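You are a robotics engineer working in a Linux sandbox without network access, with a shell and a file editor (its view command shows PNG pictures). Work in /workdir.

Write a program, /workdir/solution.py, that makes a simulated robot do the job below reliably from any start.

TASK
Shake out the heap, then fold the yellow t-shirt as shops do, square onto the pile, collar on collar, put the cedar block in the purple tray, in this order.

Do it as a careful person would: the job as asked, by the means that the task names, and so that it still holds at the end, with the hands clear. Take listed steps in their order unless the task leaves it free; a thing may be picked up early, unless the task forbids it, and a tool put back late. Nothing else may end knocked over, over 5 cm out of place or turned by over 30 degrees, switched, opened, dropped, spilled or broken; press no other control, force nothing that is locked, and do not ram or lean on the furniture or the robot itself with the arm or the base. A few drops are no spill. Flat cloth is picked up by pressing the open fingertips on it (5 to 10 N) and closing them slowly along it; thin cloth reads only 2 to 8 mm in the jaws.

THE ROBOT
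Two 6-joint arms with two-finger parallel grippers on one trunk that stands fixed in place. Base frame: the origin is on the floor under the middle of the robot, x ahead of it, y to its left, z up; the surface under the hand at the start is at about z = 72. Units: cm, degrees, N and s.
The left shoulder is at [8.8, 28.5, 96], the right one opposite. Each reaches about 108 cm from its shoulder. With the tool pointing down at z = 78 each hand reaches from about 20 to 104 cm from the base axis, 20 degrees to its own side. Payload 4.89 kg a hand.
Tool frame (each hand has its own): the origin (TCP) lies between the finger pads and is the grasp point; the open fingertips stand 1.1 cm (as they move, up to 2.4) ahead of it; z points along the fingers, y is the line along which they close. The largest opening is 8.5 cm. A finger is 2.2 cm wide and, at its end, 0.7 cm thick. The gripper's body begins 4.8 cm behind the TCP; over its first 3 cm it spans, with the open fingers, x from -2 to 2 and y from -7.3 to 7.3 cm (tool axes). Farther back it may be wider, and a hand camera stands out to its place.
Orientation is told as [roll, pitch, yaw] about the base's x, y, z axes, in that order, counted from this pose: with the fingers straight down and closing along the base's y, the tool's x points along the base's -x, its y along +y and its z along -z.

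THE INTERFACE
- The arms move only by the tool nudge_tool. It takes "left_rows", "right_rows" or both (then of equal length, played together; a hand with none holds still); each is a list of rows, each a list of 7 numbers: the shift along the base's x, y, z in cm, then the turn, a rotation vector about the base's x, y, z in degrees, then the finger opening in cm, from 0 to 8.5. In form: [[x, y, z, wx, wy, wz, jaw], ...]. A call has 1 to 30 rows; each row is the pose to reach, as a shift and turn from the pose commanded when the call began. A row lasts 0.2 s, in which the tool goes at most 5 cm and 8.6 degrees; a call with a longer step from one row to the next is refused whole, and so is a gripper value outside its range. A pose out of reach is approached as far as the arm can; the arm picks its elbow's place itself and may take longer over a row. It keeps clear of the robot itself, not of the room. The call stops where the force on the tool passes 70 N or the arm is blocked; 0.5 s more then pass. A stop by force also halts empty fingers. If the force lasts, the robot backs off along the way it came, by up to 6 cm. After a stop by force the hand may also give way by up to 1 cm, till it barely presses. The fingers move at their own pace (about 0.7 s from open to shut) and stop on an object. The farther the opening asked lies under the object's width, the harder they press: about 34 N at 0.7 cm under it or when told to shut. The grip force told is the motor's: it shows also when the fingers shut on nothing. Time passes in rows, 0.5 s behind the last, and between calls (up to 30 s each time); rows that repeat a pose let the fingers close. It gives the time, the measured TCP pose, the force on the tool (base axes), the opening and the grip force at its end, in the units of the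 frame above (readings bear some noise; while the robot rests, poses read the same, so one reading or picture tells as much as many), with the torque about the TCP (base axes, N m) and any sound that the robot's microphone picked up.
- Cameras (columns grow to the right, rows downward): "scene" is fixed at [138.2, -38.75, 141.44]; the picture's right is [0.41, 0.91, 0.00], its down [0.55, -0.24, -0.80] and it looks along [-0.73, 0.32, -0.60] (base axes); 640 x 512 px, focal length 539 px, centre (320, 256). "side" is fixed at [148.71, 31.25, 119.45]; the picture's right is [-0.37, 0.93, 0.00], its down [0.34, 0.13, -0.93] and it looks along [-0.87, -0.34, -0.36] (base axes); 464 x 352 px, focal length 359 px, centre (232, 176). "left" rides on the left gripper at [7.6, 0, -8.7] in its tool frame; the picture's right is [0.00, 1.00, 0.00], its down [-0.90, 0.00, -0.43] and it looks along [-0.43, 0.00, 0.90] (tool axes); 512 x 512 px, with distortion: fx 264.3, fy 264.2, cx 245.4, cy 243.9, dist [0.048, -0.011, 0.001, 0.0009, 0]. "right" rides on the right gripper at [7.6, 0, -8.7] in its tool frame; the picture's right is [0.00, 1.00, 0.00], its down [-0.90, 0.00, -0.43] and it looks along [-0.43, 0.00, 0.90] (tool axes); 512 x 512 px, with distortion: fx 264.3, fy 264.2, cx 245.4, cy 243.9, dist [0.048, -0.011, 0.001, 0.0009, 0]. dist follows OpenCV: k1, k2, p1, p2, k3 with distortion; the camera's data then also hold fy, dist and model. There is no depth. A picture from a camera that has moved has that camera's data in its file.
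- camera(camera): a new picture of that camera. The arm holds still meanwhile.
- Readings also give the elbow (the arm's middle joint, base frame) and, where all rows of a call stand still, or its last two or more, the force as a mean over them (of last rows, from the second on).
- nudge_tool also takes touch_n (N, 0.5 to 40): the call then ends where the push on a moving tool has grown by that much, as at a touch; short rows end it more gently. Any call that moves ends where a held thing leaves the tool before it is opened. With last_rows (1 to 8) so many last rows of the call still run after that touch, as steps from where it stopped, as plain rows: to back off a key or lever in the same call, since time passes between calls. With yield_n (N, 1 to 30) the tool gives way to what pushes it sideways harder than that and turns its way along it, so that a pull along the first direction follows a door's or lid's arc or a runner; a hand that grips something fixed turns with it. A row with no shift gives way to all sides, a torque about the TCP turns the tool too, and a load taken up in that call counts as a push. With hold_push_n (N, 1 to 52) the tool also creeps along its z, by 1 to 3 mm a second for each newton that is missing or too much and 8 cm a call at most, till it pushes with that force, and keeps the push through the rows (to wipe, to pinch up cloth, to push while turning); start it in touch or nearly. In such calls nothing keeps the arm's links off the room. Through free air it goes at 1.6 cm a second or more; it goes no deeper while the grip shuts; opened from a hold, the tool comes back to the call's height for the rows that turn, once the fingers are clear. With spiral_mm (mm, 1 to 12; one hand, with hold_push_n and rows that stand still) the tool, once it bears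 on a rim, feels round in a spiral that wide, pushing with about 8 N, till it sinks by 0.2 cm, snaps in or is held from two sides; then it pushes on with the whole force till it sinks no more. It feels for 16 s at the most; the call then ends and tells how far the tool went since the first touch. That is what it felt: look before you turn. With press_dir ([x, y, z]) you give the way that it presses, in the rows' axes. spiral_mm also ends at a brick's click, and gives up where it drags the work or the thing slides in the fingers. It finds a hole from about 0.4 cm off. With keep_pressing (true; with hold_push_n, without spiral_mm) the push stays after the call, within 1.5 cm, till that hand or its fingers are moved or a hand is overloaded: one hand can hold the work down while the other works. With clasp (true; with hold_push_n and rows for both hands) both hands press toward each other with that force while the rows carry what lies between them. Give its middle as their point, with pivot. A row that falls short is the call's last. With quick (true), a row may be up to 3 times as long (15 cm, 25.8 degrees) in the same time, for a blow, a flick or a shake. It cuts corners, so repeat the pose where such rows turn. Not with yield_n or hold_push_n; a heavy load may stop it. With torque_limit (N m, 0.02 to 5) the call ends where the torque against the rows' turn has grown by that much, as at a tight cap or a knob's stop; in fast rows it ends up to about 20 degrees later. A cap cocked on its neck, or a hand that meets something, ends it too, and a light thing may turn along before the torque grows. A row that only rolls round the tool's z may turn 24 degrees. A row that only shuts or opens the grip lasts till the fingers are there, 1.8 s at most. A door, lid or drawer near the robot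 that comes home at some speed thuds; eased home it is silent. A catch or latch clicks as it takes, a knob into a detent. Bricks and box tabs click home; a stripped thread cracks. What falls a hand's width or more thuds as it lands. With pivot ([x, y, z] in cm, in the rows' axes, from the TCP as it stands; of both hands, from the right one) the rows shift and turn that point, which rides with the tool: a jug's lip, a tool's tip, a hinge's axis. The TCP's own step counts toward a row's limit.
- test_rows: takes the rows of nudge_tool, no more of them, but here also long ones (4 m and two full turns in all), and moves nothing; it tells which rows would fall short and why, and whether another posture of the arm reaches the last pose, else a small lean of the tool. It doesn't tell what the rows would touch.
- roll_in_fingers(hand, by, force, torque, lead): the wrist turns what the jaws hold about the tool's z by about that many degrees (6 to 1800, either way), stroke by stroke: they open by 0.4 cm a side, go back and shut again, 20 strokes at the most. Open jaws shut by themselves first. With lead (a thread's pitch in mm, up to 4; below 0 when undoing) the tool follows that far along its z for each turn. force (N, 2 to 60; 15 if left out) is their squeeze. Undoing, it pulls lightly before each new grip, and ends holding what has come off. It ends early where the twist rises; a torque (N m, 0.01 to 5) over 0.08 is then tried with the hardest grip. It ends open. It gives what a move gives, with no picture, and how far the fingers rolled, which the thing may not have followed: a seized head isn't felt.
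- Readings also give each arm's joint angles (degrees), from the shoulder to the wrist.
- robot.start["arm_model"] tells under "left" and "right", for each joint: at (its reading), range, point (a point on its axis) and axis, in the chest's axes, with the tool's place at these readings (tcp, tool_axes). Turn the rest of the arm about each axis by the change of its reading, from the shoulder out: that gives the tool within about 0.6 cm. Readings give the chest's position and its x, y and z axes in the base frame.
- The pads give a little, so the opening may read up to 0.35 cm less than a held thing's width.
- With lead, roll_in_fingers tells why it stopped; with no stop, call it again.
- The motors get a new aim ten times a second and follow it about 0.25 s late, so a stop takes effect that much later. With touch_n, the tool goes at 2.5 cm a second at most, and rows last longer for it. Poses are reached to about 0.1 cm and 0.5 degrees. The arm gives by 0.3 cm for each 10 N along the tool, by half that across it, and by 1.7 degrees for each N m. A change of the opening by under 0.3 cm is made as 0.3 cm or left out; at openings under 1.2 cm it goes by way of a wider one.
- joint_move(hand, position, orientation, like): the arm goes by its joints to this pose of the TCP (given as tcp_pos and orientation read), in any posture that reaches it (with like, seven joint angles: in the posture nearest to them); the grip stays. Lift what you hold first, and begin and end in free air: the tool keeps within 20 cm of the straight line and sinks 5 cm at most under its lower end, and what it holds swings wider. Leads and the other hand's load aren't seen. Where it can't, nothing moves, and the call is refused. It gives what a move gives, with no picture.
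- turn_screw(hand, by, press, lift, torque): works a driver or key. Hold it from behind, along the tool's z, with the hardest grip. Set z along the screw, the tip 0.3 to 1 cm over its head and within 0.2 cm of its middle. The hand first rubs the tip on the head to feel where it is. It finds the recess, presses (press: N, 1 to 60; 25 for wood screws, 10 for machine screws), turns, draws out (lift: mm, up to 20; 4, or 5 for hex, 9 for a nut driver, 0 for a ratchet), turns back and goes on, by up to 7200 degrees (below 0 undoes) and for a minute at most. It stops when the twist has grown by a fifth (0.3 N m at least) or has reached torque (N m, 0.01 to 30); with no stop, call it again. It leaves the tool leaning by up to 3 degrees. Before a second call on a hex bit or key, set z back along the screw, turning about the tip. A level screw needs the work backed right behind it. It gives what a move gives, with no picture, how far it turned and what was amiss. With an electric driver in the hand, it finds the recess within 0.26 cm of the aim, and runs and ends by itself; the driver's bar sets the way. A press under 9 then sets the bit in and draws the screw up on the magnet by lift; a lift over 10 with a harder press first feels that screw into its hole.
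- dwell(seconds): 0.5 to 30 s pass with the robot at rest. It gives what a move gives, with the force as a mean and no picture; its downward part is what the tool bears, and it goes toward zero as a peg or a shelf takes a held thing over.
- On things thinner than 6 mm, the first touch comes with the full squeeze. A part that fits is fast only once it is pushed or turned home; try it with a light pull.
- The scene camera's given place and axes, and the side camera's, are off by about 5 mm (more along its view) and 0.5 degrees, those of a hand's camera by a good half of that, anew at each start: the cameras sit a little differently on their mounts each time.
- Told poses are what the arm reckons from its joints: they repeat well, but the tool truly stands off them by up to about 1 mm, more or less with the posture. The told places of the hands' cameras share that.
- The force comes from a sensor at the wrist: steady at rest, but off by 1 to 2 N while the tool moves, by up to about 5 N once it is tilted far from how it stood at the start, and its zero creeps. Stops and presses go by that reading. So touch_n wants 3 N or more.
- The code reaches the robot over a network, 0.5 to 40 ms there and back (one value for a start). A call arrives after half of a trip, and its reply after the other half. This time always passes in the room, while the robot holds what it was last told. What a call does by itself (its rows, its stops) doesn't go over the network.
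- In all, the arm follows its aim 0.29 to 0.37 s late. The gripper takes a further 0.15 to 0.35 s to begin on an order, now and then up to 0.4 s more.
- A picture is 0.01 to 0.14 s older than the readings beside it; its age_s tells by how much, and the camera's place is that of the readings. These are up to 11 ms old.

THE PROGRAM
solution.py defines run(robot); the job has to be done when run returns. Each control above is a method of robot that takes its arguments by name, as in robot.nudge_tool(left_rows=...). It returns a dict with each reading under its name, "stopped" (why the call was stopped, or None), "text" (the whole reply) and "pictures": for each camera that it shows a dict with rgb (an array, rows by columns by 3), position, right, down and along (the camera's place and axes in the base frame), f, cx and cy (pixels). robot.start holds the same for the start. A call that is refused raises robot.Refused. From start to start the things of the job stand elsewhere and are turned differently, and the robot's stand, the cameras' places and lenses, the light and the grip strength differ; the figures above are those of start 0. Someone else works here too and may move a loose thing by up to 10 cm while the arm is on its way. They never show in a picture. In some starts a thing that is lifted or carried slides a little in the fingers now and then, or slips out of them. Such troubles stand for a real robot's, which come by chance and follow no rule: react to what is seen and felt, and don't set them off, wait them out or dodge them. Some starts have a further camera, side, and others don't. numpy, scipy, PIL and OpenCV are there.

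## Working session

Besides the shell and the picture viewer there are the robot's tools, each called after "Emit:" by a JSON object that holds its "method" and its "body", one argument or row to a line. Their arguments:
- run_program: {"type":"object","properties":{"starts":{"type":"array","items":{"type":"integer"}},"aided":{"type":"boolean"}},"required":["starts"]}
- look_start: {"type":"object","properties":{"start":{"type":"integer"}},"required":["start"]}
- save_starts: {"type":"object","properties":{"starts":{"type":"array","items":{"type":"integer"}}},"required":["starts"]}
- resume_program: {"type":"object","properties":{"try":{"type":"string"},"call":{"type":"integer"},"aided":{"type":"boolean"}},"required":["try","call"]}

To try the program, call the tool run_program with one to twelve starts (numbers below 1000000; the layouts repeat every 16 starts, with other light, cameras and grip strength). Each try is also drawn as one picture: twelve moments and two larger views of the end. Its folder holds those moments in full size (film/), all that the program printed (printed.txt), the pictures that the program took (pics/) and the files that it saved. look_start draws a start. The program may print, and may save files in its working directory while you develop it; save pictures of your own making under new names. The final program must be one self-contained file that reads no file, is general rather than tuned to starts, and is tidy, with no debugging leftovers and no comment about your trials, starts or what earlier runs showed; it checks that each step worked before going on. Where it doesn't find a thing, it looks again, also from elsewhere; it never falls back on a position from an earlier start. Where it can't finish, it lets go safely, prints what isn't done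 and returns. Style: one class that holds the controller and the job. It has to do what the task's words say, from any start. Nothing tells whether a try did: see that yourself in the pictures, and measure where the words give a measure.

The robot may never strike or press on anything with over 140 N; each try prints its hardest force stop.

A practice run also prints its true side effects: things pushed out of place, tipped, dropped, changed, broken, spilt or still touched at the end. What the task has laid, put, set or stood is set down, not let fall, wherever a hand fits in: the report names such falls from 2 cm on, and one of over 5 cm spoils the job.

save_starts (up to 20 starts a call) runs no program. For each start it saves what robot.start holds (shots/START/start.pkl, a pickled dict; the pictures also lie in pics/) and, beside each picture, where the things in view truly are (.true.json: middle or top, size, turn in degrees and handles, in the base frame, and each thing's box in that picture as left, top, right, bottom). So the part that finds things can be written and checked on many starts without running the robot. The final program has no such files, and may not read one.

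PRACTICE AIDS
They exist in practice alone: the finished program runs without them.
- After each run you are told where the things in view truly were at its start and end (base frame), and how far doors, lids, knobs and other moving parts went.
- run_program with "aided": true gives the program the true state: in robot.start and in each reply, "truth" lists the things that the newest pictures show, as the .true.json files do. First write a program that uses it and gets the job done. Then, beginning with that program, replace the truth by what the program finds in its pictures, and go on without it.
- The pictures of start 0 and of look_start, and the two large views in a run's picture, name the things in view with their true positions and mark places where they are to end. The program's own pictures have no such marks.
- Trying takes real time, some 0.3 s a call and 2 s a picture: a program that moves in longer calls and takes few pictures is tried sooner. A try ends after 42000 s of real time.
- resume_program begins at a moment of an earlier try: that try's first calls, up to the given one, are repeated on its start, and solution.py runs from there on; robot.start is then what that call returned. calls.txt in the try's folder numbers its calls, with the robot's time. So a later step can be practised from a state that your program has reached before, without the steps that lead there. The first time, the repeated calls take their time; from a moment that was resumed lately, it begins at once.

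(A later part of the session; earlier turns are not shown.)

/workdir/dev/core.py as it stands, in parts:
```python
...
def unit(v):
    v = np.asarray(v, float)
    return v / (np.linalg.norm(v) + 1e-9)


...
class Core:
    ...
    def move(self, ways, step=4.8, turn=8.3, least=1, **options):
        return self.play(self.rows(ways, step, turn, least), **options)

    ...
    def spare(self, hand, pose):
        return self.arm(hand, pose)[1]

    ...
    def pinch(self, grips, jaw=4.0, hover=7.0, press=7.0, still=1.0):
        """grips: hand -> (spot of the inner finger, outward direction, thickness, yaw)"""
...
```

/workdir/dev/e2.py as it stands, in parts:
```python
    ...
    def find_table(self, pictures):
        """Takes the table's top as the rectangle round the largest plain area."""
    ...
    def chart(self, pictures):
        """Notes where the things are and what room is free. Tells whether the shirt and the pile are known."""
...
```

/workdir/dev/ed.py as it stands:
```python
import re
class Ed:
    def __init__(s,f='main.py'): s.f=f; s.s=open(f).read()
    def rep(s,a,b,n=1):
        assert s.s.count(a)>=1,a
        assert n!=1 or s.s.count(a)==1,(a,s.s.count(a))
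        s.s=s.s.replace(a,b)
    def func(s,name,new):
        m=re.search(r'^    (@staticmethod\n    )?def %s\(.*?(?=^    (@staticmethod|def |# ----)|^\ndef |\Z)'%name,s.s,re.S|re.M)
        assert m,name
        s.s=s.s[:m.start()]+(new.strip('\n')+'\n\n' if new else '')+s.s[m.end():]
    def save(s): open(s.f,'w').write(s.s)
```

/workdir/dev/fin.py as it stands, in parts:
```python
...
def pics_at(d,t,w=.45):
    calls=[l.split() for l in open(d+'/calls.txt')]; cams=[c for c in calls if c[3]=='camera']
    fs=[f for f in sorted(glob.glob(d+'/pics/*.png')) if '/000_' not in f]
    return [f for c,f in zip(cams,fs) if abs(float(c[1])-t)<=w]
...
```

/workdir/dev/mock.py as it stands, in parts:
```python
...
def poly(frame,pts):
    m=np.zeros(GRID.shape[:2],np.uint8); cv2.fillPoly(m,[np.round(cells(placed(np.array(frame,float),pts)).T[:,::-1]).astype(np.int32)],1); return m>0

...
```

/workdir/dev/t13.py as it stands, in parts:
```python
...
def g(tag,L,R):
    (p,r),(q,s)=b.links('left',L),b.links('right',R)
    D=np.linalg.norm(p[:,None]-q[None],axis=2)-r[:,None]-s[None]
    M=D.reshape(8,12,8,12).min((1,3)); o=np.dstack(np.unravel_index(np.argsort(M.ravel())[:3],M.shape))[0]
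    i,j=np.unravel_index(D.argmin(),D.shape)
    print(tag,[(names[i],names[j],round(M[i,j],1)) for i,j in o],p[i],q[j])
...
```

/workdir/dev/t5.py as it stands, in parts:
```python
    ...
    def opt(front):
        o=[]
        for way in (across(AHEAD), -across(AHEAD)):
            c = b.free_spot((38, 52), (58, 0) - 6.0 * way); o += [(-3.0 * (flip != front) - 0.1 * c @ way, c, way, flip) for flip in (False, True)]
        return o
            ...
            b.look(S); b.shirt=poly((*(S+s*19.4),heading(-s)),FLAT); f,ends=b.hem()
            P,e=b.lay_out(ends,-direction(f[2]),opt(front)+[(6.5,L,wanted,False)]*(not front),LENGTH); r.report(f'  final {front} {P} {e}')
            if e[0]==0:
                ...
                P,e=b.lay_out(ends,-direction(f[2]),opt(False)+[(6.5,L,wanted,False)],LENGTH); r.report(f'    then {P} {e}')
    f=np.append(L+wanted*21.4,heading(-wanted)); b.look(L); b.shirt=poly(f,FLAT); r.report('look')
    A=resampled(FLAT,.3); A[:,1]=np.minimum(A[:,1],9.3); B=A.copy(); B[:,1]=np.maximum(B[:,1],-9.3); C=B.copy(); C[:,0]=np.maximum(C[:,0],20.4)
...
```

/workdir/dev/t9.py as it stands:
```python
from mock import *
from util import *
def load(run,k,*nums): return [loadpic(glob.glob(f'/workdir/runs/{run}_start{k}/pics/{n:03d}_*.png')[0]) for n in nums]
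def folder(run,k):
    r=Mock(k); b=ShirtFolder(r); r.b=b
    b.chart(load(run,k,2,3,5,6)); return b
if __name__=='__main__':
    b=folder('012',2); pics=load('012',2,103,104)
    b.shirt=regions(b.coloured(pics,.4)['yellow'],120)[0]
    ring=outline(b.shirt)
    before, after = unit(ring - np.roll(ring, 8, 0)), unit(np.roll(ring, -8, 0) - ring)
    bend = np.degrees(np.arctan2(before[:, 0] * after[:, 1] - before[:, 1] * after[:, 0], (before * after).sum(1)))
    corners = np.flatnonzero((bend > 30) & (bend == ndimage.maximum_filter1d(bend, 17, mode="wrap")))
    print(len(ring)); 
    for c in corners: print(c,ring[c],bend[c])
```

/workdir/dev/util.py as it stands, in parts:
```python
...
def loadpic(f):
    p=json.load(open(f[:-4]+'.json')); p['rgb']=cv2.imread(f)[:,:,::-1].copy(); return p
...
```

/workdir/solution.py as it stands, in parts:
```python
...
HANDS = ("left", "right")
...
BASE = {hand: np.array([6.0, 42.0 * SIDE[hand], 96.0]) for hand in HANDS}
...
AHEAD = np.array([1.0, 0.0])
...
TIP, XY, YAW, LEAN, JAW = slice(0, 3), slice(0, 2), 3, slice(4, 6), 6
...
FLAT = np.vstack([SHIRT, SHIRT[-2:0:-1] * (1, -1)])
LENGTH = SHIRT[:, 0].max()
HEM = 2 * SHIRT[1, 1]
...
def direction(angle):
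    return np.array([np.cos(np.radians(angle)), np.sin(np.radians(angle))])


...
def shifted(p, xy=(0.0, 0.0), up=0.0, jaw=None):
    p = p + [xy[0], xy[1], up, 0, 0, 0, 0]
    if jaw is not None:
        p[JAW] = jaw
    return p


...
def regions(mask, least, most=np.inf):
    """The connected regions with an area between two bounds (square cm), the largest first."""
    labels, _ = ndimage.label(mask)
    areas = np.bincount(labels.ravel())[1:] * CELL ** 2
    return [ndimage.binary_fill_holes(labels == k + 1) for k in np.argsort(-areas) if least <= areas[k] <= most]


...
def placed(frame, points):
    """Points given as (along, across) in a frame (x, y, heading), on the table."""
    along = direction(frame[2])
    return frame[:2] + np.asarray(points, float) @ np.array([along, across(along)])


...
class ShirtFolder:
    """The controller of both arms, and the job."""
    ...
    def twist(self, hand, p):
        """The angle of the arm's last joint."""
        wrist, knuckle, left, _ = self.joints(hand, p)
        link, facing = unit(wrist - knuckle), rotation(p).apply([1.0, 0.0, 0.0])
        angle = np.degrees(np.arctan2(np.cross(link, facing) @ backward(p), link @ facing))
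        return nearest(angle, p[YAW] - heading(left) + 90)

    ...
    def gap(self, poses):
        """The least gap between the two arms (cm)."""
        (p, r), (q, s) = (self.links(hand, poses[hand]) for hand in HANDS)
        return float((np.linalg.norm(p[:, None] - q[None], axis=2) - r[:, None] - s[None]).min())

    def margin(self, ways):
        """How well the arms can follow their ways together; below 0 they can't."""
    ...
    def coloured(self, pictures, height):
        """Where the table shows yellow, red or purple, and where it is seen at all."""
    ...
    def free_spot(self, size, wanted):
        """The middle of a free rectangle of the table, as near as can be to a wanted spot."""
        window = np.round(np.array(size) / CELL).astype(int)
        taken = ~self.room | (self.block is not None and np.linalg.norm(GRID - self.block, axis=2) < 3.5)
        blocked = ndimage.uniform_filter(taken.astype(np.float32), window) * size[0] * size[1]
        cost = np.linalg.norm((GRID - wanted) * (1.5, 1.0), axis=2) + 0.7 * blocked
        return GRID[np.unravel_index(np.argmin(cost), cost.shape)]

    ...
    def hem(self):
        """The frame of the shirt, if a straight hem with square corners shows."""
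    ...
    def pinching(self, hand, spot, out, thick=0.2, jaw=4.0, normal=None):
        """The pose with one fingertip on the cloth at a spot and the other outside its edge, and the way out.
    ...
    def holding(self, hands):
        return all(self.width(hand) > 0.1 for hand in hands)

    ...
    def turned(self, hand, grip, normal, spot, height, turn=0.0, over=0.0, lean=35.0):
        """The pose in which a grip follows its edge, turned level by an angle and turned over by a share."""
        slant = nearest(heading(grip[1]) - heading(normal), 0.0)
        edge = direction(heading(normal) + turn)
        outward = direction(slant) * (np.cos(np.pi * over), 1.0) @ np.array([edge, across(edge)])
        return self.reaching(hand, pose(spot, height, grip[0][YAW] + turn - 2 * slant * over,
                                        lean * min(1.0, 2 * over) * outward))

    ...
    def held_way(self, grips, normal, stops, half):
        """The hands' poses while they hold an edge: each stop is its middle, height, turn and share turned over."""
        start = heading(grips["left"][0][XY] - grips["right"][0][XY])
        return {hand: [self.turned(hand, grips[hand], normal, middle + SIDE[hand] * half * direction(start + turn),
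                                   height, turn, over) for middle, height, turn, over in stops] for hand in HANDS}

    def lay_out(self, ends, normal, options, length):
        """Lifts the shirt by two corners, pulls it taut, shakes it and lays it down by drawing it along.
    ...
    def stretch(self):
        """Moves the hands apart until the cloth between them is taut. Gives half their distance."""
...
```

```bash
cd /workdir/dev && cat t10.py | head -40; cat > t14.py <<'E'
from t13 import *
from fin import pics_at
from util import loadpic
def setup(run,k,t):
    import glob
    d=f'/workdir/runs/{run}_start{k}'
    fs=[f for f in sorted(glob.glob(d+'/pics/*.png')) if '000_' not in f]
    pics=[loadpic(f) for f in fs[:4]]
    b.pile=None; b.find_table(pics); b.chart(pics)
    P=[loadpic(f) for f in pics_at(d,t)]
    b.shirt=regions(b.coloured(P,.4)['yellow'],120.)[0]
def detail(grips,ways):
    m,gr,w=real(grips,ways)
    print('margin',round(m,1))
    seq={h:[gr[h][0],shifted(gr[h][0],up=13)]+w[h] for h in HANDS}
    for L,R in zip(seq['left'],seq['right']):
        if b.gap({'left':L,'right':R})<2.5 or min(b.spare('left',L),b.spare('right',R))<.1 or max(abs(b.twist('left',L)),abs(b.twist('right',R)))>164:
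            g(f'   {L[:6]} {R[:6]} tw {b.twist("left",L):.0f} {b.twist("right",R):.0f}\n       ',L,R)
    return m,gr,w
real=b.easiest
class Stop(Exception): pass
def stop(*a): raise Stop
if __name__=='__main__':
    setup('015',46,92.7); b.easiest=detail; b.pinch=stop
    f,ends=b.hem(); print(f,ends)
    try: b.lay_out(ends,-direction(f[2]),[(6.5,np.array([70.8,-1.]),AHEAD,False)],LENGTH)
    except Stop: pass
E
python t14.py | sed 's/np.float64//g'
```

```text
from t9 import *
import re
def allpics(run,k):
    d=f'/workdir/runs/{run}_start{k}'
    calls=[l.split() for l in open(d+'/calls.txt')]; cams=[c for c in calls if c[3]=='camera']
    fs=[f for f in sorted(glob.glob(d+'/pics/*.png')) if '/000_' not in f]
    return [(float(c[1]),f) for c,f in zip(cams,fs)]
def fold2(run,k):
    r=Mock(k%16); b=ShirtFolder(r); r.b=b
    pp=[loadpic(f) for t,f in allpics(run,k)[:4]]; b.find_table(pp); b.chart(pp); return b
if __name__=='__main__':
    b=fold2('014',57); t=GRID[b.table]; print(t.min(0),t.max(0))
    b.chart(load('014',57,89,90,92,93)); t=GRID[b.table]; print(t.min(0),t.max(0))
    b=fold2('014',53)
    for t,f in allpics('014',53)[4:40]:
        if 'right' in f:
            m=b.coloured([loadpic(f)],3.5); r=regions(m['red'],100); tr=b.trays(m)
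            print(t,f[-14:],[ (rectangle(x)[0],round(rectangle(x)[2],1),round(rectangle(x)[3],1)) for x in r[:1]],[rectangle(x)[0] for x in tr])
[ 68.7  17.1 -92.5] [[83.3 16.4]
 [54.1 17.7]]
margin -0.8
   [54.7 16.9 72.2 37.5 -1.6  2. ] [ 82.   16.   72.5 -19.1 -18.    8.2] tw 50 -51
        [('link', 'fore-knuckle', (0.9)), ('link', 'link', (1.1)), ('wrist', 'fore-knuckle', (1.6))] [55.  17.6 98.7] [65.1 15.1 95.6]
   [54.7 16.9 85.2 37.5 -1.6  2. ] [ 82.   16.   85.5 -19.1 -18.    8.2] tw 50 -51
        [('link', 'fore-knuckle', (0.9)), ('link', 'link', (1.1)), ('wrist', 'fore-knuckle', (1.6))] [ 55.   17.6 111.7] [ 65.1  15.1 108.6]
margin -0.8
   [54.7 16.9 72.2 37.5 -1.6  2. ] [ 82.   16.   72.5 -19.1 -18.    8.2] tw 50 -51
        [('link', 'fore-knuckle', (0.9)), ('link', 'link', (1.1)), ('wrist', 'fore-knuckle', (1.6))] [55.  17.6 98.7] [65.1 15.1 95.6]
   [54.7 16.9 85.2 37.5 -1.6  2. ] [ 82.   16.   85.5 -19.1 -18.    8.2] tw 50 -51
        [('link', 'fore-knuckle', (0.9)), ('link', 'link', (1.1)), ('wrist', 'fore-knuckle', (1.6))] [ 55.   17.6 111.7] [ 65.1  15.1 108.6]
```

```bash
cd /workdir/dev && cp main.py main_015.py && cat > e10.py <<'E'
from ed import Ed
e=Ed()
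e.rep("8.0 * way @ normal","16.0 * way @ normal")
e.rep("(lens, lens - 2 * tool, 3.2)","(lens, lens - 2 * tool, 4.2)")
e.rep("""                ways = self.held_way(grips, drawn if normal is None else normal, stops[1::2],
                                     min(np.linalg.norm(edge) / 2, 15.0))
""","""                ways = self.held_way(grips, drawn if normal is None else normal, stops[1::2], HEM / 2)
""")
e.save()
E
python e10.py; cat > t15.py <<'E'
from t14 import *
import t14
b.easiest=real; b.pinch=stop
ShirtFolder.note=lambda s,*a:out.append(a[1]) if a[0]=='plans' else None
for way in (1,-1):
  for wanted in (1,-1):
    print('way',way,'wanted',wanted)
    for x in (58,64,67,69,71):
        row=[]
        for y in (13,15.5,18,21):
            best=[]
            for a in (-4,0,4):
                b.shirt=poly((x,y*way,-90*way+a),FLAT); f,ends=b.hem(); out=[]
                try: b.lay_out(ends,-direction(f[2]),[(0,np.array([max(x+2,65),-1.]),AHEAD*wanted,False)],LENGTH)
                except Stop: pass
                best.append((out[0].max()+.9)/3)
            row.append(np.array(best))
        print(x,*row)
E
python t15.py
```

```text
way 1 wanted 1
58 [2.2 2.2 2.2] [2.2 2.2 2.2] [2.2 2.2 2.2] [2.2 2.2 2.2]
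64 [2.2 2.2 2.2] [2.2 2.2 2.2] [2.2 2.2 2.2] [2.2 2.2 2.2]
67 [2.2 2.2 2.2] [2.2 2.2 2.2] [2.2 2.2 2.2] [2.2 2.2 0.8]
69 [2.2 2.2 1.3] [ 2.2  2.2 -0.7] [2.2 2.2 1. ] [ 2.2  2.2 -0.5]
71 [ 2.2  2.2 -0.7] [2.2 2.2 0.9] [ 2.2  2.2 -0.2] [ 2.2 -2.3 -2.3]
way 1 wanted -1
58 [2.2 2.2 2.2] [2.2 2.2 2.2] [2.2 2.2 2.2] [2.2 2.2 2.2]
64 [2.2 2.2 2.2] [2.2 2.2 2.2] [2.2 2.2 2.2] [2.2 2.2 2.2]
67 [2.2 2.2 2.2] [2.2 2.2 2.2] [2.2 2.2 2.2] [2.2 2.2 2.2]
69 [2.2 2.2 2.2] [2.2 2.2 2.2] [2.2 2.2 2.2] [2.2 2.2 2.2]
71 [2.2 2.2 2.2] [2.2 2.2 2.2] [2.2 2.2 2.2] [2.2 2.2 2.2]
way -1 wanted 1
58 [2.2 2.2 2.2] [2.2 2.2 2.2] [2.2 2.2 2.2] [2.2 2.2 2.2]
64 [2.2 2.2 2.2] [2.2 2.2 2.2] [2.2 2.2 2.2] [2.2 2.2 2.2]
67 [2.2 2.2 2.2] [2.2 2.2 2.2] [2.2 2.2 2.2] [2.2 2.2 2.2]
69 [1.2 2.2 2.2] [-0.8  2.2  2.2] [0.9 2.2 2.2] [-0.7  2.2  2.2]
71 [-0.8  2.2  2.2] [0.9 2.2 2.2] [-0.4  2.2  2.2] [-2.6 -2.1  2.2]
way -1 wanted -1
58 [2.2 2.2 2.2] [2.2 2.2 2.2] [2.2 2.2 2.2] [2.2 2.2 2.2]
64 [2.2 2.2 2.2] [2.2 2.2 2.2] [2.2 2.2 2.2] [2.2 2.2 2.2]
67 [2.2 2.2 2.2] [2.2 2.2 2.2] [2.2 2.2 2.2] [2.2 2.2 2.2]
69 [2.2 2.2 2.2] [2.2 2.2 2.2] [2.2 2.2 2.2] [2.2 2.2 2.2]
71 [2.2 2.2 2.2] [2.2 2.2 2.2] [2.2 2.2 2.2] [2.2 2.2 2.2]
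```

```bash
cd /workdir/dev && cat > t16.py <<'E'
from t13 import *
for dy in (0,2,3.7,5):
    for z in (0.2,4,8,13,20,30):
        print(dy,z,round(b.gap({'left':P(58.7,-24.9+dy,72+z,2.3,0,-2.9,4),'right':P(91.9,-19.7+dy,72+z,2.6,0.1,-1.7,4)}),1),
           round(b.gap({'left':P(58.7,-24.9+dy,72+z,182.3,0,-2.9,4),'right':P(91.9,-19.7+dy,72+z,2.6,0.1,-1.7,4)}),1),end=' | ')
    print()
E
python t16.py; cd ..; grep -h "place" runs/01[345]_*/log.txt | sed 's/.*place//' | sort | uniq -c
```

```text
0 0.2 2.1 2.1 | 0 4 1.0 1.0 | 0 8 -0.4 -0.4 | 0 13 -1.7 -1.7 | 0 20 -0.8 -0.8 | 0 30 -2.5 1.5 | 
2 0.2 2.1 2.1 | 2 4 0.8 0.8 | 2 8 -0.5 -0.5 | 2 13 -1.5 -1.5 | 2 20 -0.9 0.4 | 2 30 -2.2 2.3 | 
3.7 0.2 1.9 1.9 | 3.7 4 0.7 0.7 | 3.7 8 -0.5 -0.5 | 3.7 13 -1.2 -1.2 | 3.7 20 -3.5 2.7 | 3.7 30 -1.9 3.0 | 
5 0.2 1.7 1.7 | 5 4 0.6 0.6 | 5 8 -0.4 -0.4 | 5 13 -0.9 -0.9 | 5 20 -3.2 3.2 | 5 30 -1.5 3.5 | 
      4  [63.5, 4.0] wanted [-1.0, -0.0]
      3  [64.0, 4.0] wanted [-1.0, -0.0]
      9  [64.2, 4.0] wanted [-1.0, -0.0]
      4  [65.0, -0.2] wanted [-1.0, -0.0]
      3  [65.0, -0.5] wanted [-1.0, -0.0]
      2  [65.0, -0.8] wanted [-1.0, -0.0]
     51  [65.0, 0.0] wanted [-1.0, -0.0]
      8  [65.0, 0.0] wanted [1.0, 0.0]
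      4  [65.0, 1.2] wanted [-1.0, -0.0]
      4  [65.0, 1.5] wanted [-1.0, -0.0]
      9  [65.0, 1.8] wanted [-1.0, -0.0]
      1  [65.0, 3.0] wanted [1.0, 0.0]
     13  [65.0, 3.2] wanted [1.0, 0.0]
      3  [65.0, 3.8] wanted [1.0, 0.0]
      4  [65.0, 4.2] wanted [-1.0, -0.0]
      9  [69.5, -4.2] wanted [1.0, 0.0]
      4  [70.2, -1.8] wanted [1.0, 0.0]
      4  [70.2, -4.0] wanted [1.0, 0.0]
      6  [70.8, -4.2] wanted [1.0, 0.0]
      1 s [65.0, -1.0] [58.0, 0.0] wanted [-1.0, -0.0]
     15 s [65.0, 0.0] [58.0, 0.0] wanted [-1.0, -0.0]
      4 s [65.0, 0.0] [60.2, 0.0] wanted [1.0, 0.0]
      4 s [65.0, 1.8] [58.0, 1.8] wanted [-1.0, -0.0]
      3 s [65.0, 11.8] [58.0, 11.8] wanted [1.0, 0.0]
      1 s [65.0, 12.0] [58.0, 12.0] wanted [1.0, 0.0]
      2 s [65.0, 3.5] [58.0, 3.5] wanted [1.0, 0.0]
      1 s [65.0, 3.8] [58.0, 3.8] wanted [1.0, 0.0]
      1 s [65.0, 4.0] [58.0, 4.0] wanted [1.0, 0.0]
      2 s [67.8, 0.0] [63.8, 0.0] wanted [1.0, 0.0]
      3 s [68.0, 0.0] [64.0, 0.0] wanted [1.0, 0.0]
      4 s [70.2, -1.5] [66.2, -1.5] wanted [1.0, 0.0]
      4 s [70.5, -1.2] [66.5, -1.2] wanted [1.0, 0.0]
      4 s [70.5, -1.5] [66.5, -1.5] wanted [1.0, 0.0]
```

```bash
cd /workdir/dev && cat > t16.py <<'E'
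from t13 import *
for dy in (0,3.7):
  for lx in (-10,0,8,15,22):
    for z in (0.2,4,8,13,20):
        print(dy,lx,z,round(b.gap({'left':P(58.7,-24.9+dy,72+z,2.3,lx,-2.9,4),'right':P(91.9,-19.7+dy,72+z,2.6,0.1,-1.7,4)}),1),end=' | ')
    print(round(b.spare('left',P(58.7,-24.9+dy,85,2.3,lx,-2.9,4)),1))
print('far lean')
for dy in (0,3.7):
  for lx in (-20,-10,0,8):
    for z in (0.2,4,8,13,20):
        print(dy,lx,z,round(b.gap({'left':P(58.7,-24.9+dy,72+z,2.3,0,-2.9,4),'right':P(91.9,-19.7+dy,72+z,2.6,lx,-1.7,4)}),1),end=' | ')
    print(round(b.spare('right',P(91.9,-19.7+dy,85,2.6,lx,-1.7,4)),1))
print('far higher')
for dz in (0,4,8,12):
    print(dz,[round(b.gap({'left':P(58.7,-21.2,72+z,2.3,0,-2.9,4),'right':P(91.9,-16,72+z+dz,2.6,0,-1.7,4)}),1) for z in (0.2,4,8,13)])
for dx in (0,-2,-4,-6):
    print(dx,[round(b.gap({'left':P(58.7+dx,-21.2,72+z,2.3,0,-2.9,4),'right':P(91.9+dx,-16,72+z,2.6,0,-1.7,4)}),1) for z in (0.2,4,8,13)])
for a in (-10,-5,5,10):
    f=np.array([93,-0.5,180+a]); c=placed(f,(21,0)); f[:2]+=(72,-.5)-c
    n,fa=placed(f,[(35,20.),(2,15.5)])
    print(a,n,fa,[round(b.gap({'left':P(*n,72+z,a,0,-2.9,4),'right':P(*fa,72+z,a,0,-1.7,4)}),1) for z in (0.2,4,8,13)])
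E
python t16.py
```

```text
0 -10 0.2 2.6 | 0 -10 4 0.8 | 0 -10 8 -1.3 | 0 -10 13 -3.9 | 0 -10 20 -4.2 | 7.8
0 0 0.2 2.1 | 0 0 4 1.0 | 0 0 8 -0.4 | 0 0 13 -1.7 | 0 0 20 -0.8 | 4.8
0 8 0.2 1.4 | 0 8 4 0.9 | 0 8 8 0.4 | 0 8 13 -0.0 | 0 8 20 0.0 | 2.3
0 15 0.2 1.1 | 0 15 4 0.7 | 0 15 8 0.3 | 0 15 13 -0.1 | 0 15 20 -0.4 | -0.0
0 22 0.2 1.1 | 0 22 4 0.7 | 0 22 8 0.4 | 0 22 13 -0.2 | 0 22 20 -0.7 | -2.3
3.7 -10 0.2 1.9 | 3.7 -10 4 0.3 | 3.7 -10 8 -1.6 | 3.7 -10 13 -3.4 | 3.7 -10 20 -5.1 | 10.8
3.7 0 0.2 1.9 | 3.7 0 4 0.7 | 3.7 0 8 -0.5 | 3.7 0 13 -1.2 | 3.7 0 20 -3.5 | 7.6
3.7 8 0.2 2.2 | 3.7 8 4 1.8 | 3.7 8 8 1.4 | 3.7 8 13 1.1 | 3.7 8 20 -1.7 | 5.0
3.7 15 0.2 1.8 | 3.7 15 4 1.5 | 3.7 15 8 1.2 | 3.7 15 13 0.8 | 3.7 15 20 -0.1 | 2.7
3.7 22 0.2 1.7 | 3.7 22 4 1.4 | 3.7 22 8 1.0 | 3.7 22 13 0.6 | 3.7 22 20 0.4 | 0.4
far lean
0 -20 0.2 0.4 | 0 -20 4 0.1 | 0 -20 8 -0.2 | 0 -20 13 -0.4 | 0 -20 20 -0.5 | 11.5
0 -10 0.2 1.8 | 0 -10 4 1.2 | 0 -10 8 0.7 | 0 -10 13 0.2 | 0 -10 20 -0.2 | 7.2
0 0 0.2 2.1 | 0 0 4 1.1 | 0 0 8 -0.3 | 0 0 13 -1.7 | 0 0 20 -0.8 | 2.5
0 8 0.2 -4.4 | 0 8 4 -5.0 | 0 8 8 -3.3 | 0 8 13 -2.9 | 0 8 20 -4.1 | -1.3
3.7 -20 0.2 1.3 | 3.7 -20 4 1.1 | 3.7 -20 8 0.9 | 3.7 -20 13 0.7 | 3.7 -20 20 0.7 | 10.5
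3.7 -10 0.2 2.6 | 3.7 -10 4 2.1 | 3.7 -10 8 1.7 | 3.7 -10 13 1.3 | 3.7 -10 20 1.1 | 6.2
3.7 0 0.2 2.0 | 3.7 0 4 0.7 | 3.7 0 8 -0.4 | 3.7 0 13 -1.2 | 3.7 0 20 -2.9 | 1.6
3.7 8 0.2 -3.5 | 3.7 8 4 -2.9 | 3.7 8 8 -1.9 | 3.7 8 13 -2.6 | 3.7 8 20 -3.6 | -2.2
far higher
0 [2.0, 0.7, -0.4, -1.2]
4 [3.5, 1.8, 0.1, -1.3]
8 [4.7, 2.5, 0.0, -1.6]
12 [5.3, 2.4, -1.9, -1.7]
0 [2.0, 0.7, -0.4, -1.2]
-2 [3.8, 2.6, 1.2, -0.4]
-4 [4.7, 4.0, 2.7, 0.8]
-6 [5.5, 4.7, 3.9, 2.1]
-10 [ 54.7 -17.8] [ 88.  -19.1] [8.6, 7.3, 5.8, 4.2]
-5 [ 56.3 -19.2] [ 89.6 -17.6] [6.0, 4.6, 3.2, 1.7]
5 [ 59.8 -21.6] [ 92.3 -14.3] [0.8, -0.3, -1.2, -1.3]
10 [ 61.7 -22.6] [ 93.4 -12.5] [-2.1, -2.4, -2.0, -1.4]
```

```bash
cd /workdir && for d in runs/015_start89 runs/015_start105 runs/014_start57 runs/014_start73 runs/014_start41 runs/015_start39 runs/015_start40 runs/015_start44; do echo == $d; sed -n '/HEM/,/on pile/p' $d/log.txt | grep -E "pile|package|open|short|over|laid|!" | uniq -f3 | cut -c1-220 | awk '!s[substr($0,14)]++' | head -12; done; python dev/fin.py 015 320 4 "over:-1:0,laid:-1:0,on pile:-1:0,on pile:-1:1" 89 105 39
```

```text
== runs/015_start89
[ 1410 162.1] pile [81.2, -40.7, -179.0] [23.3, 19.4]
[ 1410 162.1] package [74.0, 0.0, -179.8] [22.0, 18.5] 0.07
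[ 1410 162.1] short [0.0, 0.0] spots [7.8, -7.5] [7.8, 7.5]
[ 1410 162.1] open [0, 0, 0, 0, 0, 0, 0, 0, 0, 0, 2, 2, 2]
[ 1636 176.9]   over | [ 70.9 -33.1 97.6 -89. -16. 18.6] F [0.5, 0.3, 0.7] T [-39.0, 17.0] w 0.65 j -48 -48 | [ 71.4 -48.6 97.5 90.7 -0.1 -0.2] F [0.1, 3.1, 0.4] T [-4.0, 0.0] w 0.44 j -108 109
[ 1727 181.4]   laid | [ 85.2 -32.8 82.9 -89.1 -34.7 38.1] F [-1.0, 4.8, 1.6] T [-31.0, 9.0] w 2.52 j -50 -50 | [ 90.1 -48.4 78.3 91.1 14.2 1.4] F [-0.6, 0.7, 1.5] T [-7.0, 2.0] w 0.41 j -103 103
[ 1751 188.1] on pile [1.3, -0.0] 2.63 [23.9, 19.4] 0.13 [[1.3, 0.2], [-1.1, -0.2]]
== runs/015_start105
[ 1491 168.3] pile [81.0, -40.8, -178.7] [22.7, 18.7]
[ 1491 168.3] package [74.0, 0.9, -174.3] [21.9, 18.4] 0.07
[ 1491 168.3] short [0.0, 0.0] spots [7.8, -7.4] [7.8, 7.4]
[ 1491 168.3] open [0, 0, 0, 0, 0, 0, 0, 0, 0, 0, 2, 2, 2]
[ 1693 183.1]   over | [ 70.9 -33.4 97.6 -88.8 -16.3 19.3] F [0.3, -2.5, 0.7] T [7.0, 11.0] w 0.68 j -47 -47 | [ 71.4 -48.7 97.4 91.3 0. -0.5] F [0.3, 3.0, -0.7] T [-2.0, 6.0] w 0.72 j -109 109
[ 1758 187.2]   laid | [ 85. -32.9 82.9 -88.5 -33.7 38.2] F [0.1, -0.5, 2.7] T [24.0, 23.0] w 2.48 j -50 -50 | [ 90. -48.3 78.2 91.2 14.4 1.5] F [-0.7, -0.1, 0.3] T [4.0, 8.0] w 0.72 j -103 103
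[ 1783 194.4] on pile [1.5, 0.4] 4.79 [23.6, 18.8] 0.14 [[2.3, 0.8], [-0.9, -0.6]]
== runs/014_start57
== runs/014_start73
[ 1591 172.8] pile [81.0, -40.9, -179.6] [22.7, 19.0]
[ 1591 172.8] package [73.4, 0.8, -177.1] [22.7, 19.6] 0.08
[ 1591 172.8] short [0.0, 0.0] spots [7.7, -7.8] [7.7, 7.9]
[ 1591 172.8] open [0, 0, 0, 0, 0, 0, 0, 0, 0, 2, 2, 2, 2]
[ 1795 187.8]   over | [ 69.2 -32.9 97.8 -89.4 -14.3 17.3] F [1.0, -1.8, -0.1] T [-5.0, 17.0] w 0.63 j -48 -48 | [ 69.4 -49.2 97.9 90.4 -0.2 -0.2] F [-0.1, 2.0, -0.7] T [3.0, -2.0] w 0.63 j -109 109
[ 1881 192.7]   laid | [ 83. -32.8 84.6 -89.5 -25.8 34.2] F [0.8, 0.4, 0.2] T [-7.0, 8.0] w 2.52 j -51 -51 | [ 89.9 -49.1 78.5 90.2 14.6 1.3] F [-1.1, 0.2, 1.3] T [0.0, 11.0] w 0.63 j -102 102
[ 1908 199.5] on pile [1.3, 1.1] 7.49 [24.0, 20.5] 0.14 [[0.5, 3.4], [3.2, -2.0], [0.6, 0.2], [-2.1, 1.1]]
== runs/014_start41
[ 1645 173.0] pile [81.0, -40.5, -178.7] [23.2, 19.2]
[ 1645 173.0] package [73.1, 0.9, -179.9] [22.3, 18.8] 0.05
[ 1645 173.0] short [0.0, 0.0] spots [7.7, -7.6] [7.7, 7.6]
[ 1646 173.0] open [0, 0, 0, 0, 0, 0, 0, 0, 0, 0, 0, 2, 2]
[ 1825 187.7]   over | [ 69.3 -32.9 97.6 -89.3 -14.4 17.2] F [1.3, -2.3, 0.4] T [6.0, 22.0] w 0.73 j -48 -47 | [ 69.7 -48.6 97.6 91.4 0.2 0.2] F [-0.2, 2.8, -0.9] T [-2.0, -5.0] w 0.76 j -109 109
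[ 1917 193.5]   laid | [ 86.4 -32.5 81.5 -88.9 -42.7 42.6] F [1.8, 0.6, 0.2] T [6.0, 19.0] w 2.51 j -50 -50 | [ 90.1 -48.1 78.4 91.2 14.3 1.8] F [-0.2, 0.1, 1.1] T [1.0, 11.0] w 0.73 j -102 103
[ 1941 200.4] on pile [1.1, 0.8] 4.12 [24.6, 19.4] 0.07 [[1.0, 1.7], [2.4, -1.6], [0.3, -0.0], [-1.1, 0.2]]
== runs/015_start39
[ 1468 171.1] pile [77.3, -40.6, -177.8] [23.1, 19.2]
[ 1468 171.1] package [74.4, 1.0, -179.0] [21.0, 19.3] 0.07
[ 1468 171.1] short [0.0, 0.0] spots [6.6, -7.8] [6.6, 7.8]
[ 1468 171.1] open [0, 0, 0, 0, 0, 0, 0, 0, 0, 0, 0, 0, 0]
[ 1684 185.3]   over | [ 67.5 -32.9 95.9 -87.9 -11.8 14.2] F [0.9, -2.9, 0.3] T [10.0, 16.0] w 0.8 j -46 -46 | [ 68.2 -49.1 96. 91.9 -0.2 -0.5] F [-0.6, 2.7, 0.2] T [5.0, -5.0] w 0.72 j -111 111
[ 1753 188.7]   laid | [ 84.4 -32.4 78.4 -88. -29.9 36.2] F [2.3, -3.1, 1.1] T [16.0, 40.0] w 0.8 j -50 -49 | [ 85.2 -48.4 78.4 92.2 24. 1.6] F [-2.1, 3.4, 2.7] T [14.0, -20.0] w 0.72 j -103 103
[ 1783 196.0] on pile [-0.1, -0.4] -2.96 [22.0, 19.8] 0.12 [[-1.2, -0.4], [-0.1, 0.9]]
== runs/015_start40
[ 1424 166.8] pile [77.6, -35.4, -178.5] [23.2, 19.2]
[ 1424 166.8] package [73.9, 5.9, -179.3] [21.8, 18.5] 0.06
[ 1424 166.8] short [0.0, 0.0] spots [7.4, -7.4] [7.4, 7.2]
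[ 1424 166.8] open [0, 0, 0, 0, 0, 0, 0, 0, 0, 0, 0, 0, 0]
[ 1638 181.1]   over | [ 67.5 -27.9 97. -88.8 -7.3 8.4] F [-0.8, -1.8, 0.0] T [5.0, -9.0] w 0.72 j -49 -48 | [ 68. -43.1 97.1 91.1 -0.2 -0. ] F [-0.6, 1.5, -0.3] T [4.0, -9.0] w 0.64 j -105 105
[ 1715 184.8]   laid | [ 85.7 -27.4 78.3 -88.6 -22. 29.5] F [-1.6, -3.2, 0.7] T [4.0, -6.0] w 0.72 j -54 -54 | [ 86. -42.6 78.4 91.1 22.8 1. ] F [-2.4, 3.6, 0.2] T [0.0, -9.0] w 0.64 j -99 99
[ 1747 191.9] on pile [-0.8, -0.3] -3.16 [22.0, 19.6] 0.09 [[-1.1, -0.4], [0.5, 0.6]]
== runs/015_start44
[ 1412 169.5] pile [77.4, -40.6, -177.9] [22.9, 19.1]
[ 1412 169.5] package [73.9, 0.9, -183.7] [21.9, 19.0] 0.07
[ 1412 169.5] short [0.0, 0.0] spots [7.3, -7.7] [7.3, 7.6]
[ 1412 169.5] open [0, 0, 0, 0, 0, 0, 0, 0, 0, 0, 0, 0, 0]
[ 1625 184.2]   over | [ 67.2 -33. 96.9 -88.2 -11.8 14.8] F [1.0, -2.8, -0.7] T [13.0, 16.0] w 0.74 j -46 -45 | [ 67.9 -48.8 97. 91.8 -0.1 -0.3] F [-0.4, 2.8, -0.2] T [-5.0, -2.0] w 0.82 j -111 111
[ 1701 188.0]   laid | [ 85.3 -32.3 78.3 -88.2 -35.4 38.9] F [1.2, -4.9, 0.4] T [21.0, 19.0] w 0.74 j -49 -49 | [ 85.9 -48. 78.3 91.9 22.4 2. ] F [-1.0, 3.0, 1.3] T [13.0, -4.0] w 0.82 j -102 103
[ 1736 195.0] on pile [0.3, -0.5] -2.5 [22.8, 18.8] 0.08 [[-0.2, -0.6], [-0.1, 0.5]]
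```

View /workdir/dev/o.png

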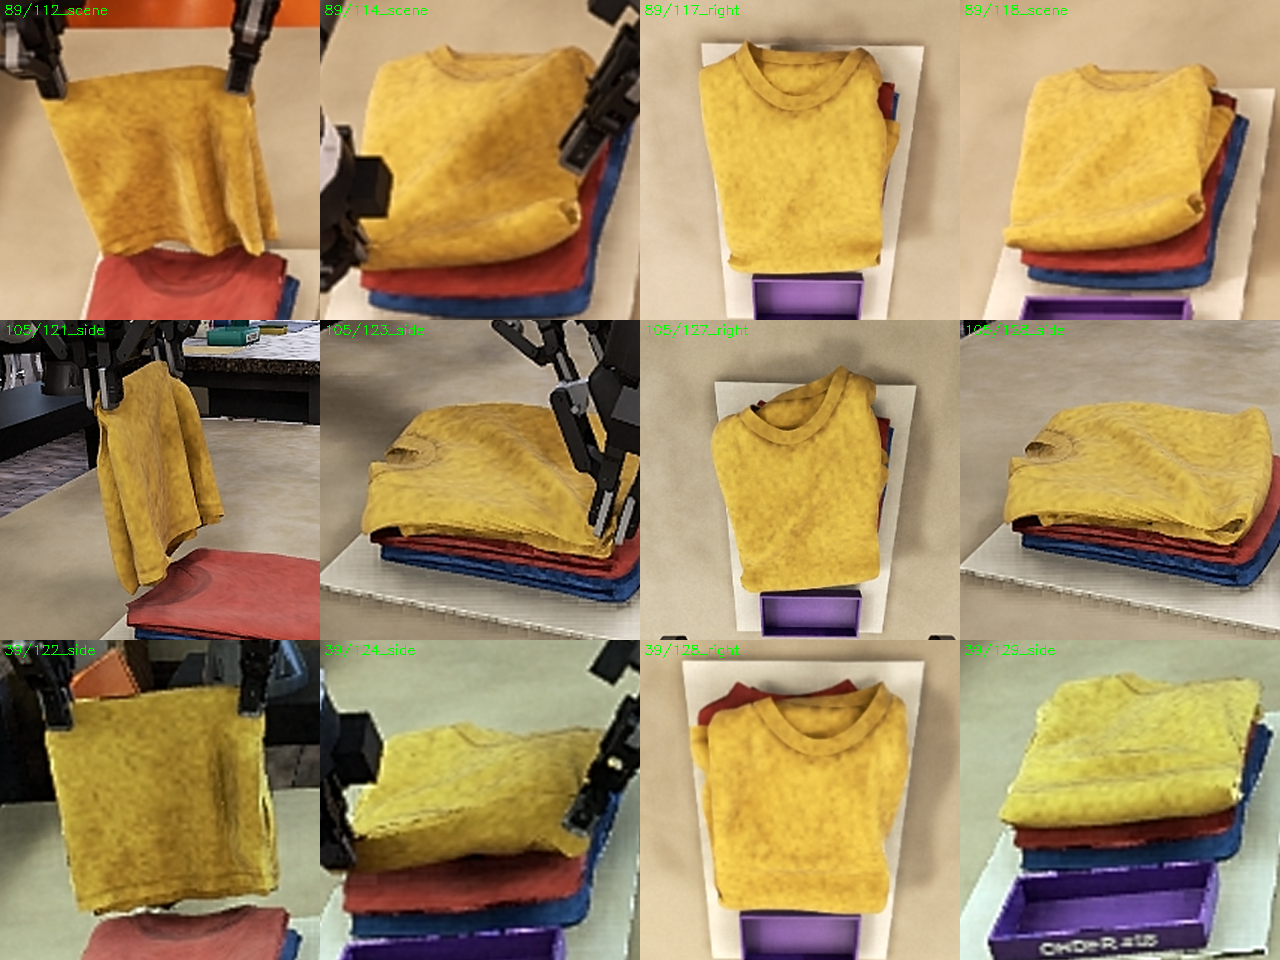

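```bash
cd /workdir/dev && cat r4.py; cat > e11.py <<'E'
from ed import Ed
e=Ed()
e.func('reaching','''
    def reaching(self, hand, p, toward=None, reserve=0.6):
        """The pose, leant toward the arm's base no more than it needs to keep some reach in reserve."""
        if self.spare(hand, p) >= reserve:
            return p
        toward = unit(BASE[hand][:2] - p[XY]) if toward is None else toward
        leant = p.copy()
        leant[LEAN] = 68.0 * toward
        low, high = 0.0, 1.0
        for _ in range(7):
            share = (low + high) / 2
            low, high = (low, share) if self.spare(hand, p + share * (leant - p)) >= reserve else (share, high)
        return p + high * (leant - p)
''')
e.rep("def pinching(self, hand, spot, out, thick=0.2, jaw=4.0, normal=None):","def pinching(self, hand, spot, out, thick=0.2, jaw=4.0, normal=None, reserve=0.6):")
e.rep("p = self.reaching(hand, p, aside)","p = self.reaching(hand, p, aside, reserve)")
e.func('easiest','''
    def easiest(self, grips, ways):
        """Of the two ways round that each hand can pinch, those that leave most room: the margin, grips and ways."""
        ways = {hand: [self.reaching(hand, shifted(p, up=APPROACH)), p, shifted(p, -out * p[JAW] / 2, jaw=0.0),
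                       *ways[hand]] for hand, (p, out) in grips.items()}
        turns = {}
        for hand in HANDS:
            twists = np.array([self.twist(hand, p) for p in ways[hand]])
            turns[hand] = sorted((0, 180, -180), key=lambda turn: np.abs(twists + turn).max())[:2]
        choices = []
        for pair in itertools.product(*turns.values()):
            whole = {hand: [p + np.eye(7)[YAW] * turn for p in ways[hand]] for hand, turn in zip(HANDS, pair)}
            choices.append((self.margin(whole), {hand: (whole[hand][1], grips[hand][1]) for hand in HANDS},
                            {hand: whole[hand][3:] for hand in HANDS}))
            if choices[-1][0] > 3.0:
                break
        return max(choices, key=lambda choice: choice[0])
''')
e.rep("for hand, (p, _) in grips.items()}, 13.0)","for hand, (p, _) in grips.items()}, APPROACH)")
e.rep("PILE = 4.7\n","PILE = 4.7\nAPPROACH = 12.0\n")
e.rep("""        for pair in (takes, takes[::-1]):
            grips, ways = {}, {}
""","""        for pair, reserve in itertools.product((takes, takes[::-1]), (0.6, 5.5)):
            grips, ways = {}, {}
""")
e.rep("""                grips[hand] = self.pinching(hand, spot, normal, thick)
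                arc, apart = 0.3 * np.linalg.norm(goal - spot), spread * unit(spot - other[0])
                ways[hand] = [self.turned(hand, grips[hand], normal,
                                          spot + (goal - spot) * (1 - np.cos(np.pi * f)) / 2 + apart * np.sin(np.pi * f),
                                          0.3 + f * (height - 0.3) + arc * np.sin(np.pi * f), over=f)
                              for f in np.linspace(0.125, 1.0, 8)]
""","""                grips[hand], ways[hand] = self.pinching(hand, spot, normal, thick, reserve=reserve), []
                arc, apart = 0.3 * np.linalg.norm(goal - spot), spread * unit(spot - other[0])
                for f in np.linspace(0.125, 1.0, 8):
                    gone, bow = (1 - np.cos(np.pi * f)) / 2, np.sin(np.pi * f)
                    p = self.turned(hand, grips[hand], normal, spot + (goal - spot) * gone + apart * bow,
                                    0.3 + f * (height - 0.3) + arc * bow, over=f)
                    ways[hand].append(self.reaching(hand, p, reserve=reserve))
""")
e.rep("""        kept = self.holding(HANDS)
        self.move(self.held_way(grips, normal, stops[4:], np.clip(half, 10.0, 21.0)), step=4.0)
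""","""        kept = self.holding(HANDS)
        self.move(self.held_way(grips, normal, stops[4:], np.clip(half, 10.0, widest)), step=4.0)
""")
e.rep("""        normal = drawn if normal is None else normal
        if not self.pinch(grips):""","""        normal, widest = (drawn, 21.0) if normal is None else (normal, HEM / 2 + 1.0)
        if not self.pinch(grips):""")
e.rep("np.clip(half - 0.5, 10.0, 21.0)","np.clip(half - 0.5, 10.0, widest)")
e.rep("half = self.stretch() - 0.3","half = self.stretch(widest + 2.0) - 0.3")
e.rep('''    def stretch(self):
        """Moves the hands apart until the cloth between them is taut. Gives half their distance."""''','''    def stretch(self, most):
        """Moves the hands apart until the cloth is taut or half their distance is at its most. Gives that half."""''')
e.rep("np.clip(23.0 - np.linalg.norm(line) / 2","np.clip(most - np.linalg.norm(line) / 2")
e.rep("options = [(6.5, place, wanted, False)] if flat and not front else []","options = [(6.5, self.free_spot((46, 45), (65, 0)), wanted, False)] if flat and not front else []")
e.rep("self.free_spot((38, 52), (58, 0) - 6.0 * way)","self.free_spot((35, 47), (58, 0) - 6.0 * way)")
e.save()
E
python e11.py; sed -i 's/(38, 52)/(35, 47)/; s/f=np.append(L+wanted/L=b.free_spot((46,45),(65,0)); f=np.append(L+wanted/' t5.py; sed -i 's/\[(6.5,L,wanted,False)\]/[(6.5,b.free_spot((46,45),(65,0)),wanted,False)]/g' t5.py; python t5.py 14 9 10
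```

```text
def run(robot):
    import traceback, os
    b = ShirtFolder(robot); n = int(os.getcwd().split('start')[-1])
    b.BACK = (90, 12, 25)[(n // 16 - 2) % 3]; b.note('BACK', b.BACK)
    try: b.run()
    except Exception: b.note(traceback.format_exc())
    b.note('END')
14
   survey       t  5.5 gap  32.2 spare  12.9 twist   22 
[71. -3.] [77.4 36.   2.1]
   fetch        t 20.2 gap  28.8 spare   0.6 twist   22 
   look         t 22.9 gap  12.7 spare   5.2 twist   22 
      plans [7.5 6.5]
   sleeves [1. 0.] t 42.5 gap  14.3 spare   4.1 twist   26 
      plans [  6.3 -23.5   5.7 -11.5   6.3 -23.5   5.7 -11.5]
   side [65.5 -6. ] [-0.  1.] t 68.4 gap   4.4 spare   0.6 twist  124 
      plans [  7.2 -12.8   7.2 -12.8   7.2   2.7  12.2   7.2 -19.2  12.2]
     final False [70.8  0.5] [1. 0.] t 93.7 gap   2.4 spare   0.6 twist   66 
      plans [  4.2  -9.8   4.2  -9.8   4.2   5.7   4.2 -16.2]
     final True [65.5 -0.5] [ 0. -1.] t117.2 gap   2.9 spare   0.5 twist   65 
      plans [-23.9   6.5 -23.9   6.5   4.2   6.5  12.2 -11.    6.5  12.2]
       then [70.8  0.5] [1. 0.] t143.4 gap   3.0 spare   0.6 twist   65 
      plans [ 4.7  1.   5.3 -3.5  4.7  1.   5.3 -3.5]
   side [65.5 -0.5] [ 0. -1.] t167.3 gap   1.8 spare   0.6 twist  132 
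      plans [-23.9   6.5 -23.9   6.5   4.2   6.5  12.2 -11.    6.5  12.2]
     final False [70.8  0.5] [1. 0.] t194.9 gap   4.7 spare   0.6 twist  105 
      plans [-20.9   3.5 -20.9   3.5   7.2   3.5  -8.    3.5]
     final True [65.5 -6. ] [-0.  1.] t219.3 gap   2.9 spare   0.5 twist   59 
      plans [  7.2 -12.8   7.2 -12.8   7.2   2.7  12.2   7.2 -19.2  12.2]
       then [70.8  0.5] [1. 0.] t244.6 gap   4.9 spare   0.6 twist   66 
   look         t247.1 gap  12.7 spare   1.5 twist   32 
      plans [-1.  -1.1  1.9  2.5]
   fold         t258.4 gap   1.6 spare   3.3 twist   40 
      plans [ 1.8  2.5 -1.9 -1.5]
   fold         t272.2 gap   1.6 spare   2.2 twist   41 
      plans [-14.5 -15.5   0.5  -1.1]
   fold         t288.7 gap   4.4 spare   0.5 twist   80 
      short [0. 0.] spots [8.2 7.5] [ 8.2 -7.5]
      open [0, 0, 0, 0, 0, 0, 0, 0, 0, 0, 0, 0, 0]
      short [0. 0.] spots [8.2 7.5] [ 8.2 -7.5]
      open [0, 0, 0, 0, 0, 0, 0, 0, 0, 0, 0, 0, 0]
      short [0. 0.] spots [8.2 7.5] [ 8.2 -7.5]
      open [0, 0, 0, 0, 0, 0, 0, 0, 0, 0, 0, 0, 0]
      margin [4.3 4.3 4.3]
   carry        t313.6 gap   4.3 spare   0.6 twist  103 
6.199246385
9
   survey       t  5.7 gap  36.5 spare   9.4 twist   22 
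[65.  0.] [  81.4  -40.6 -179.5]
   fetch        t 21.2 gap  23.9 spare   9.0 twist   92 
   look         t 23.9 gap  12.7 spare   7.6 twist   33 
      plans [7.5 6.5]
   sleeves [-1. -0.] t 43.5 gap  14.3 spare   0.7 twist   25 
      plans [-3.2  3.1 -2.5  3.3 -3.2  3.1 -2.5  3.3]
   side [58.  6.] [ 0. -1.] t 69.8 gap   3.2 spare   0.7 twist  146 
      plans [-22.3   7.2  12.2 -22.3   7.2  12.2   3.9   7.2   3.9   7.2]
     final False [65.  0.] [-1. -0.] t 94.7 gap   3.5 spare   0.6 twist  126 
      plans [-19.3   4.2 -19.3   4.2   6.9   4.2   6.9   4.2]
     final True [58.  -3.5] [-0.  1.] t120.0 gap   2.3 spare   0.6 twist  117 
      plans [  6.9 -26.4  12.2   6.9 -26.4  12.2   6.9   4.2   6.9   4.2]
       then [65.  0.] [-1. -0.] t144.9 gap   3.1 spare   0.6 twist  126 
      plans [  6.  -23.6   6.3 -27.    6.  -23.6   6.3 -27. ]
   side [58.  6.] [ 0. -1.] t172.6 gap   5.1 spare   0.6 twist  119 
      plans [-22.3   7.2  12.2 -22.3   7.2  12.2   3.9   7.2   3.9   7.2]
     final False [65.  0.] [-1. -0.] t197.5 gap   2.6 spare   0.6 twist  126 
      plans [-19.3   4.2 -19.3   4.2   6.9   4.2   6.9   4.2]
     final True [58.  -3.5] [-0.  1.] t222.8 gap   2.3 spare   0.6 twist  117 
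      plans [  6.9 -26.4  12.2   6.9 -26.4  12.2   6.9   4.2   6.9   4.2]
       then [65.  0.] [-1. -0.] t247.7 gap   3.1 spare   0.6 twist  126 
   look         t252.0 gap  12.7 spare  13.9 twist  116 
      plans [2.2 0.5 2.6 2.6]
   fold         t263.3 gap   5.4 spare   1.3 twist   46 
      plans [2.6 2.6 2.2 0.3]
   fold         t277.1 gap   4.5 spare   1.1 twist   46 
      plans [  2.3   2.3 -10.7 -10.7]
   fold         t292.7 gap   4.4 spare   0.6 twist   79 
      short [0. 0.] spots [ 8.2 -7.5] [8.2 7.5]
      open [0, 0, 0, 0, 0, 0, 0, 0, 0, 0, 2, 2, 2]
      short [0. 0.] spots [ 8.2 -7.5] [8.2 7.5]
      open [0, 0, 0, 0, 0, 0, 0, 0, 0, 0, 2, 2, 2]
      short [0. 0.] spots [ 8.2 -7.5] [8.2 7.5]
      open [0, 0, 0, 0, 0, 0, 0, 0, 0, 0, 2, 2, 2]
      margin [4.2 4.2 4.2]
   carry        t316.4 gap   4.2 spare   0.6 twist  108 
5.601673172
10
   survey       t  5.3 gap  35.6 spare  13.1 twist   23 
[69.8 -4. ] [77.5 35.4  1.9]
   fetch        t 22.0 gap  28.9 spare   0.6 twist  128 
   look         t 26.3 gap  12.7 spare   6.8 twist  109 
      plans [7.5 6.5]
   sleeves [1. 0.] t 45.9 gap  14.3 spare   5.2 twist   27 
      plans [  6.3 -24.1   5.6 -11.3   6.3 -24.1   5.6 -11.3]
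   side [64.2 -6. ] [-0.  1.] t 71.8 gap   4.5 spare   0.6 twist  125 
      plans [  7.2 -13.5   7.2 -13.5   7.2  -1.8  12.2   7.2  -1.8  12.2]
     final False [69.5 -0.5] [1. 0.] t 98.1 gap   2.4 spare   0.5 twist  107 
      plans [  4.2 -10.5   4.2 -10.5   4.2   1.2   4.2   1.2]
     final True [64.2 -6. ] [-0.  1.] t123.4 gap   2.0 spare   0.5 twist  116 
      plans [  7.2 -13.5   7.2 -13.5   7.2  -1.8  12.2   7.2  -1.8  12.2]
       then [69.5 -0.5] [1. 0.] t151.1 gap   3.2 spare   0.5 twist  116 
      plans [ 2.4  3.3  5.6 -3.7  2.4  3.3  5.6 -3.7]
   side [64.2 -1.5] [ 0. -1.] t175.0 gap   2.2 spare   0.6 twist  131 
      plans [-29.1   6.4 -29.1   6.4   4.2   6.4  12.2 -12.1   6.4  12.2]
     final False [69.5 -0.5] [1. 0.] t202.6 gap   5.0 spare   0.6 twist  104 
      plans [-26.1   3.4 -26.1   3.4   7.2   3.4  -9.1   3.4]
     final True [64.2 -6. ] [-0.  1.] t227.0 gap   3.0 spare   0.6 twist   58 
      plans [  7.2 -13.5   7.2 -13.5   7.2  -1.8  12.2   7.2  -1.8  12.2]
       then [69.5 -0.5] [1. 0.] t253.3 gap   4.6 spare   0.5 twist  107 
   look         t255.8 gap  12.7 spare   2.6 twist   36 
      plans [-0.3 -0.9  2.5  2.5]
   fold         t267.1 gap   1.9 spare   0.7 twist   42 
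      plans [ 2.5  2.5  0.2 -0.7]
   fold         t280.9 gap   2.0 spare   0.7 twist   41 
      plans [-13.7 -15.    1.8  -0.2]
   fold         t297.6 gap   4.4 spare   0.5 twist   78 
      short [0. 0.] spots [8.2 7.5] [ 8.2 -7.5]
      open [0, 0, 0, 0, 0, 0, 0, 0, 0, 0, 0, 0, 0]
      short [0. 0.] spots [8.2 7.5] [ 8.2 -7.5]
      open [0, 0, 0, 0, 0, 0, 0, 0, 0, 0, 0, 0, 0]
      short [0. 0.] spots [8.2 7.5] [ 8.2 -7.5]
      open [0, 0, 0, 0, 0, 0, 0, 0, 0, 0, 0, 0, 0]
      margin [4.3 4.3 4.3]
   carry        t322.5 gap   4.3 spare   0.6 twist  103 
5.960200502999999
```

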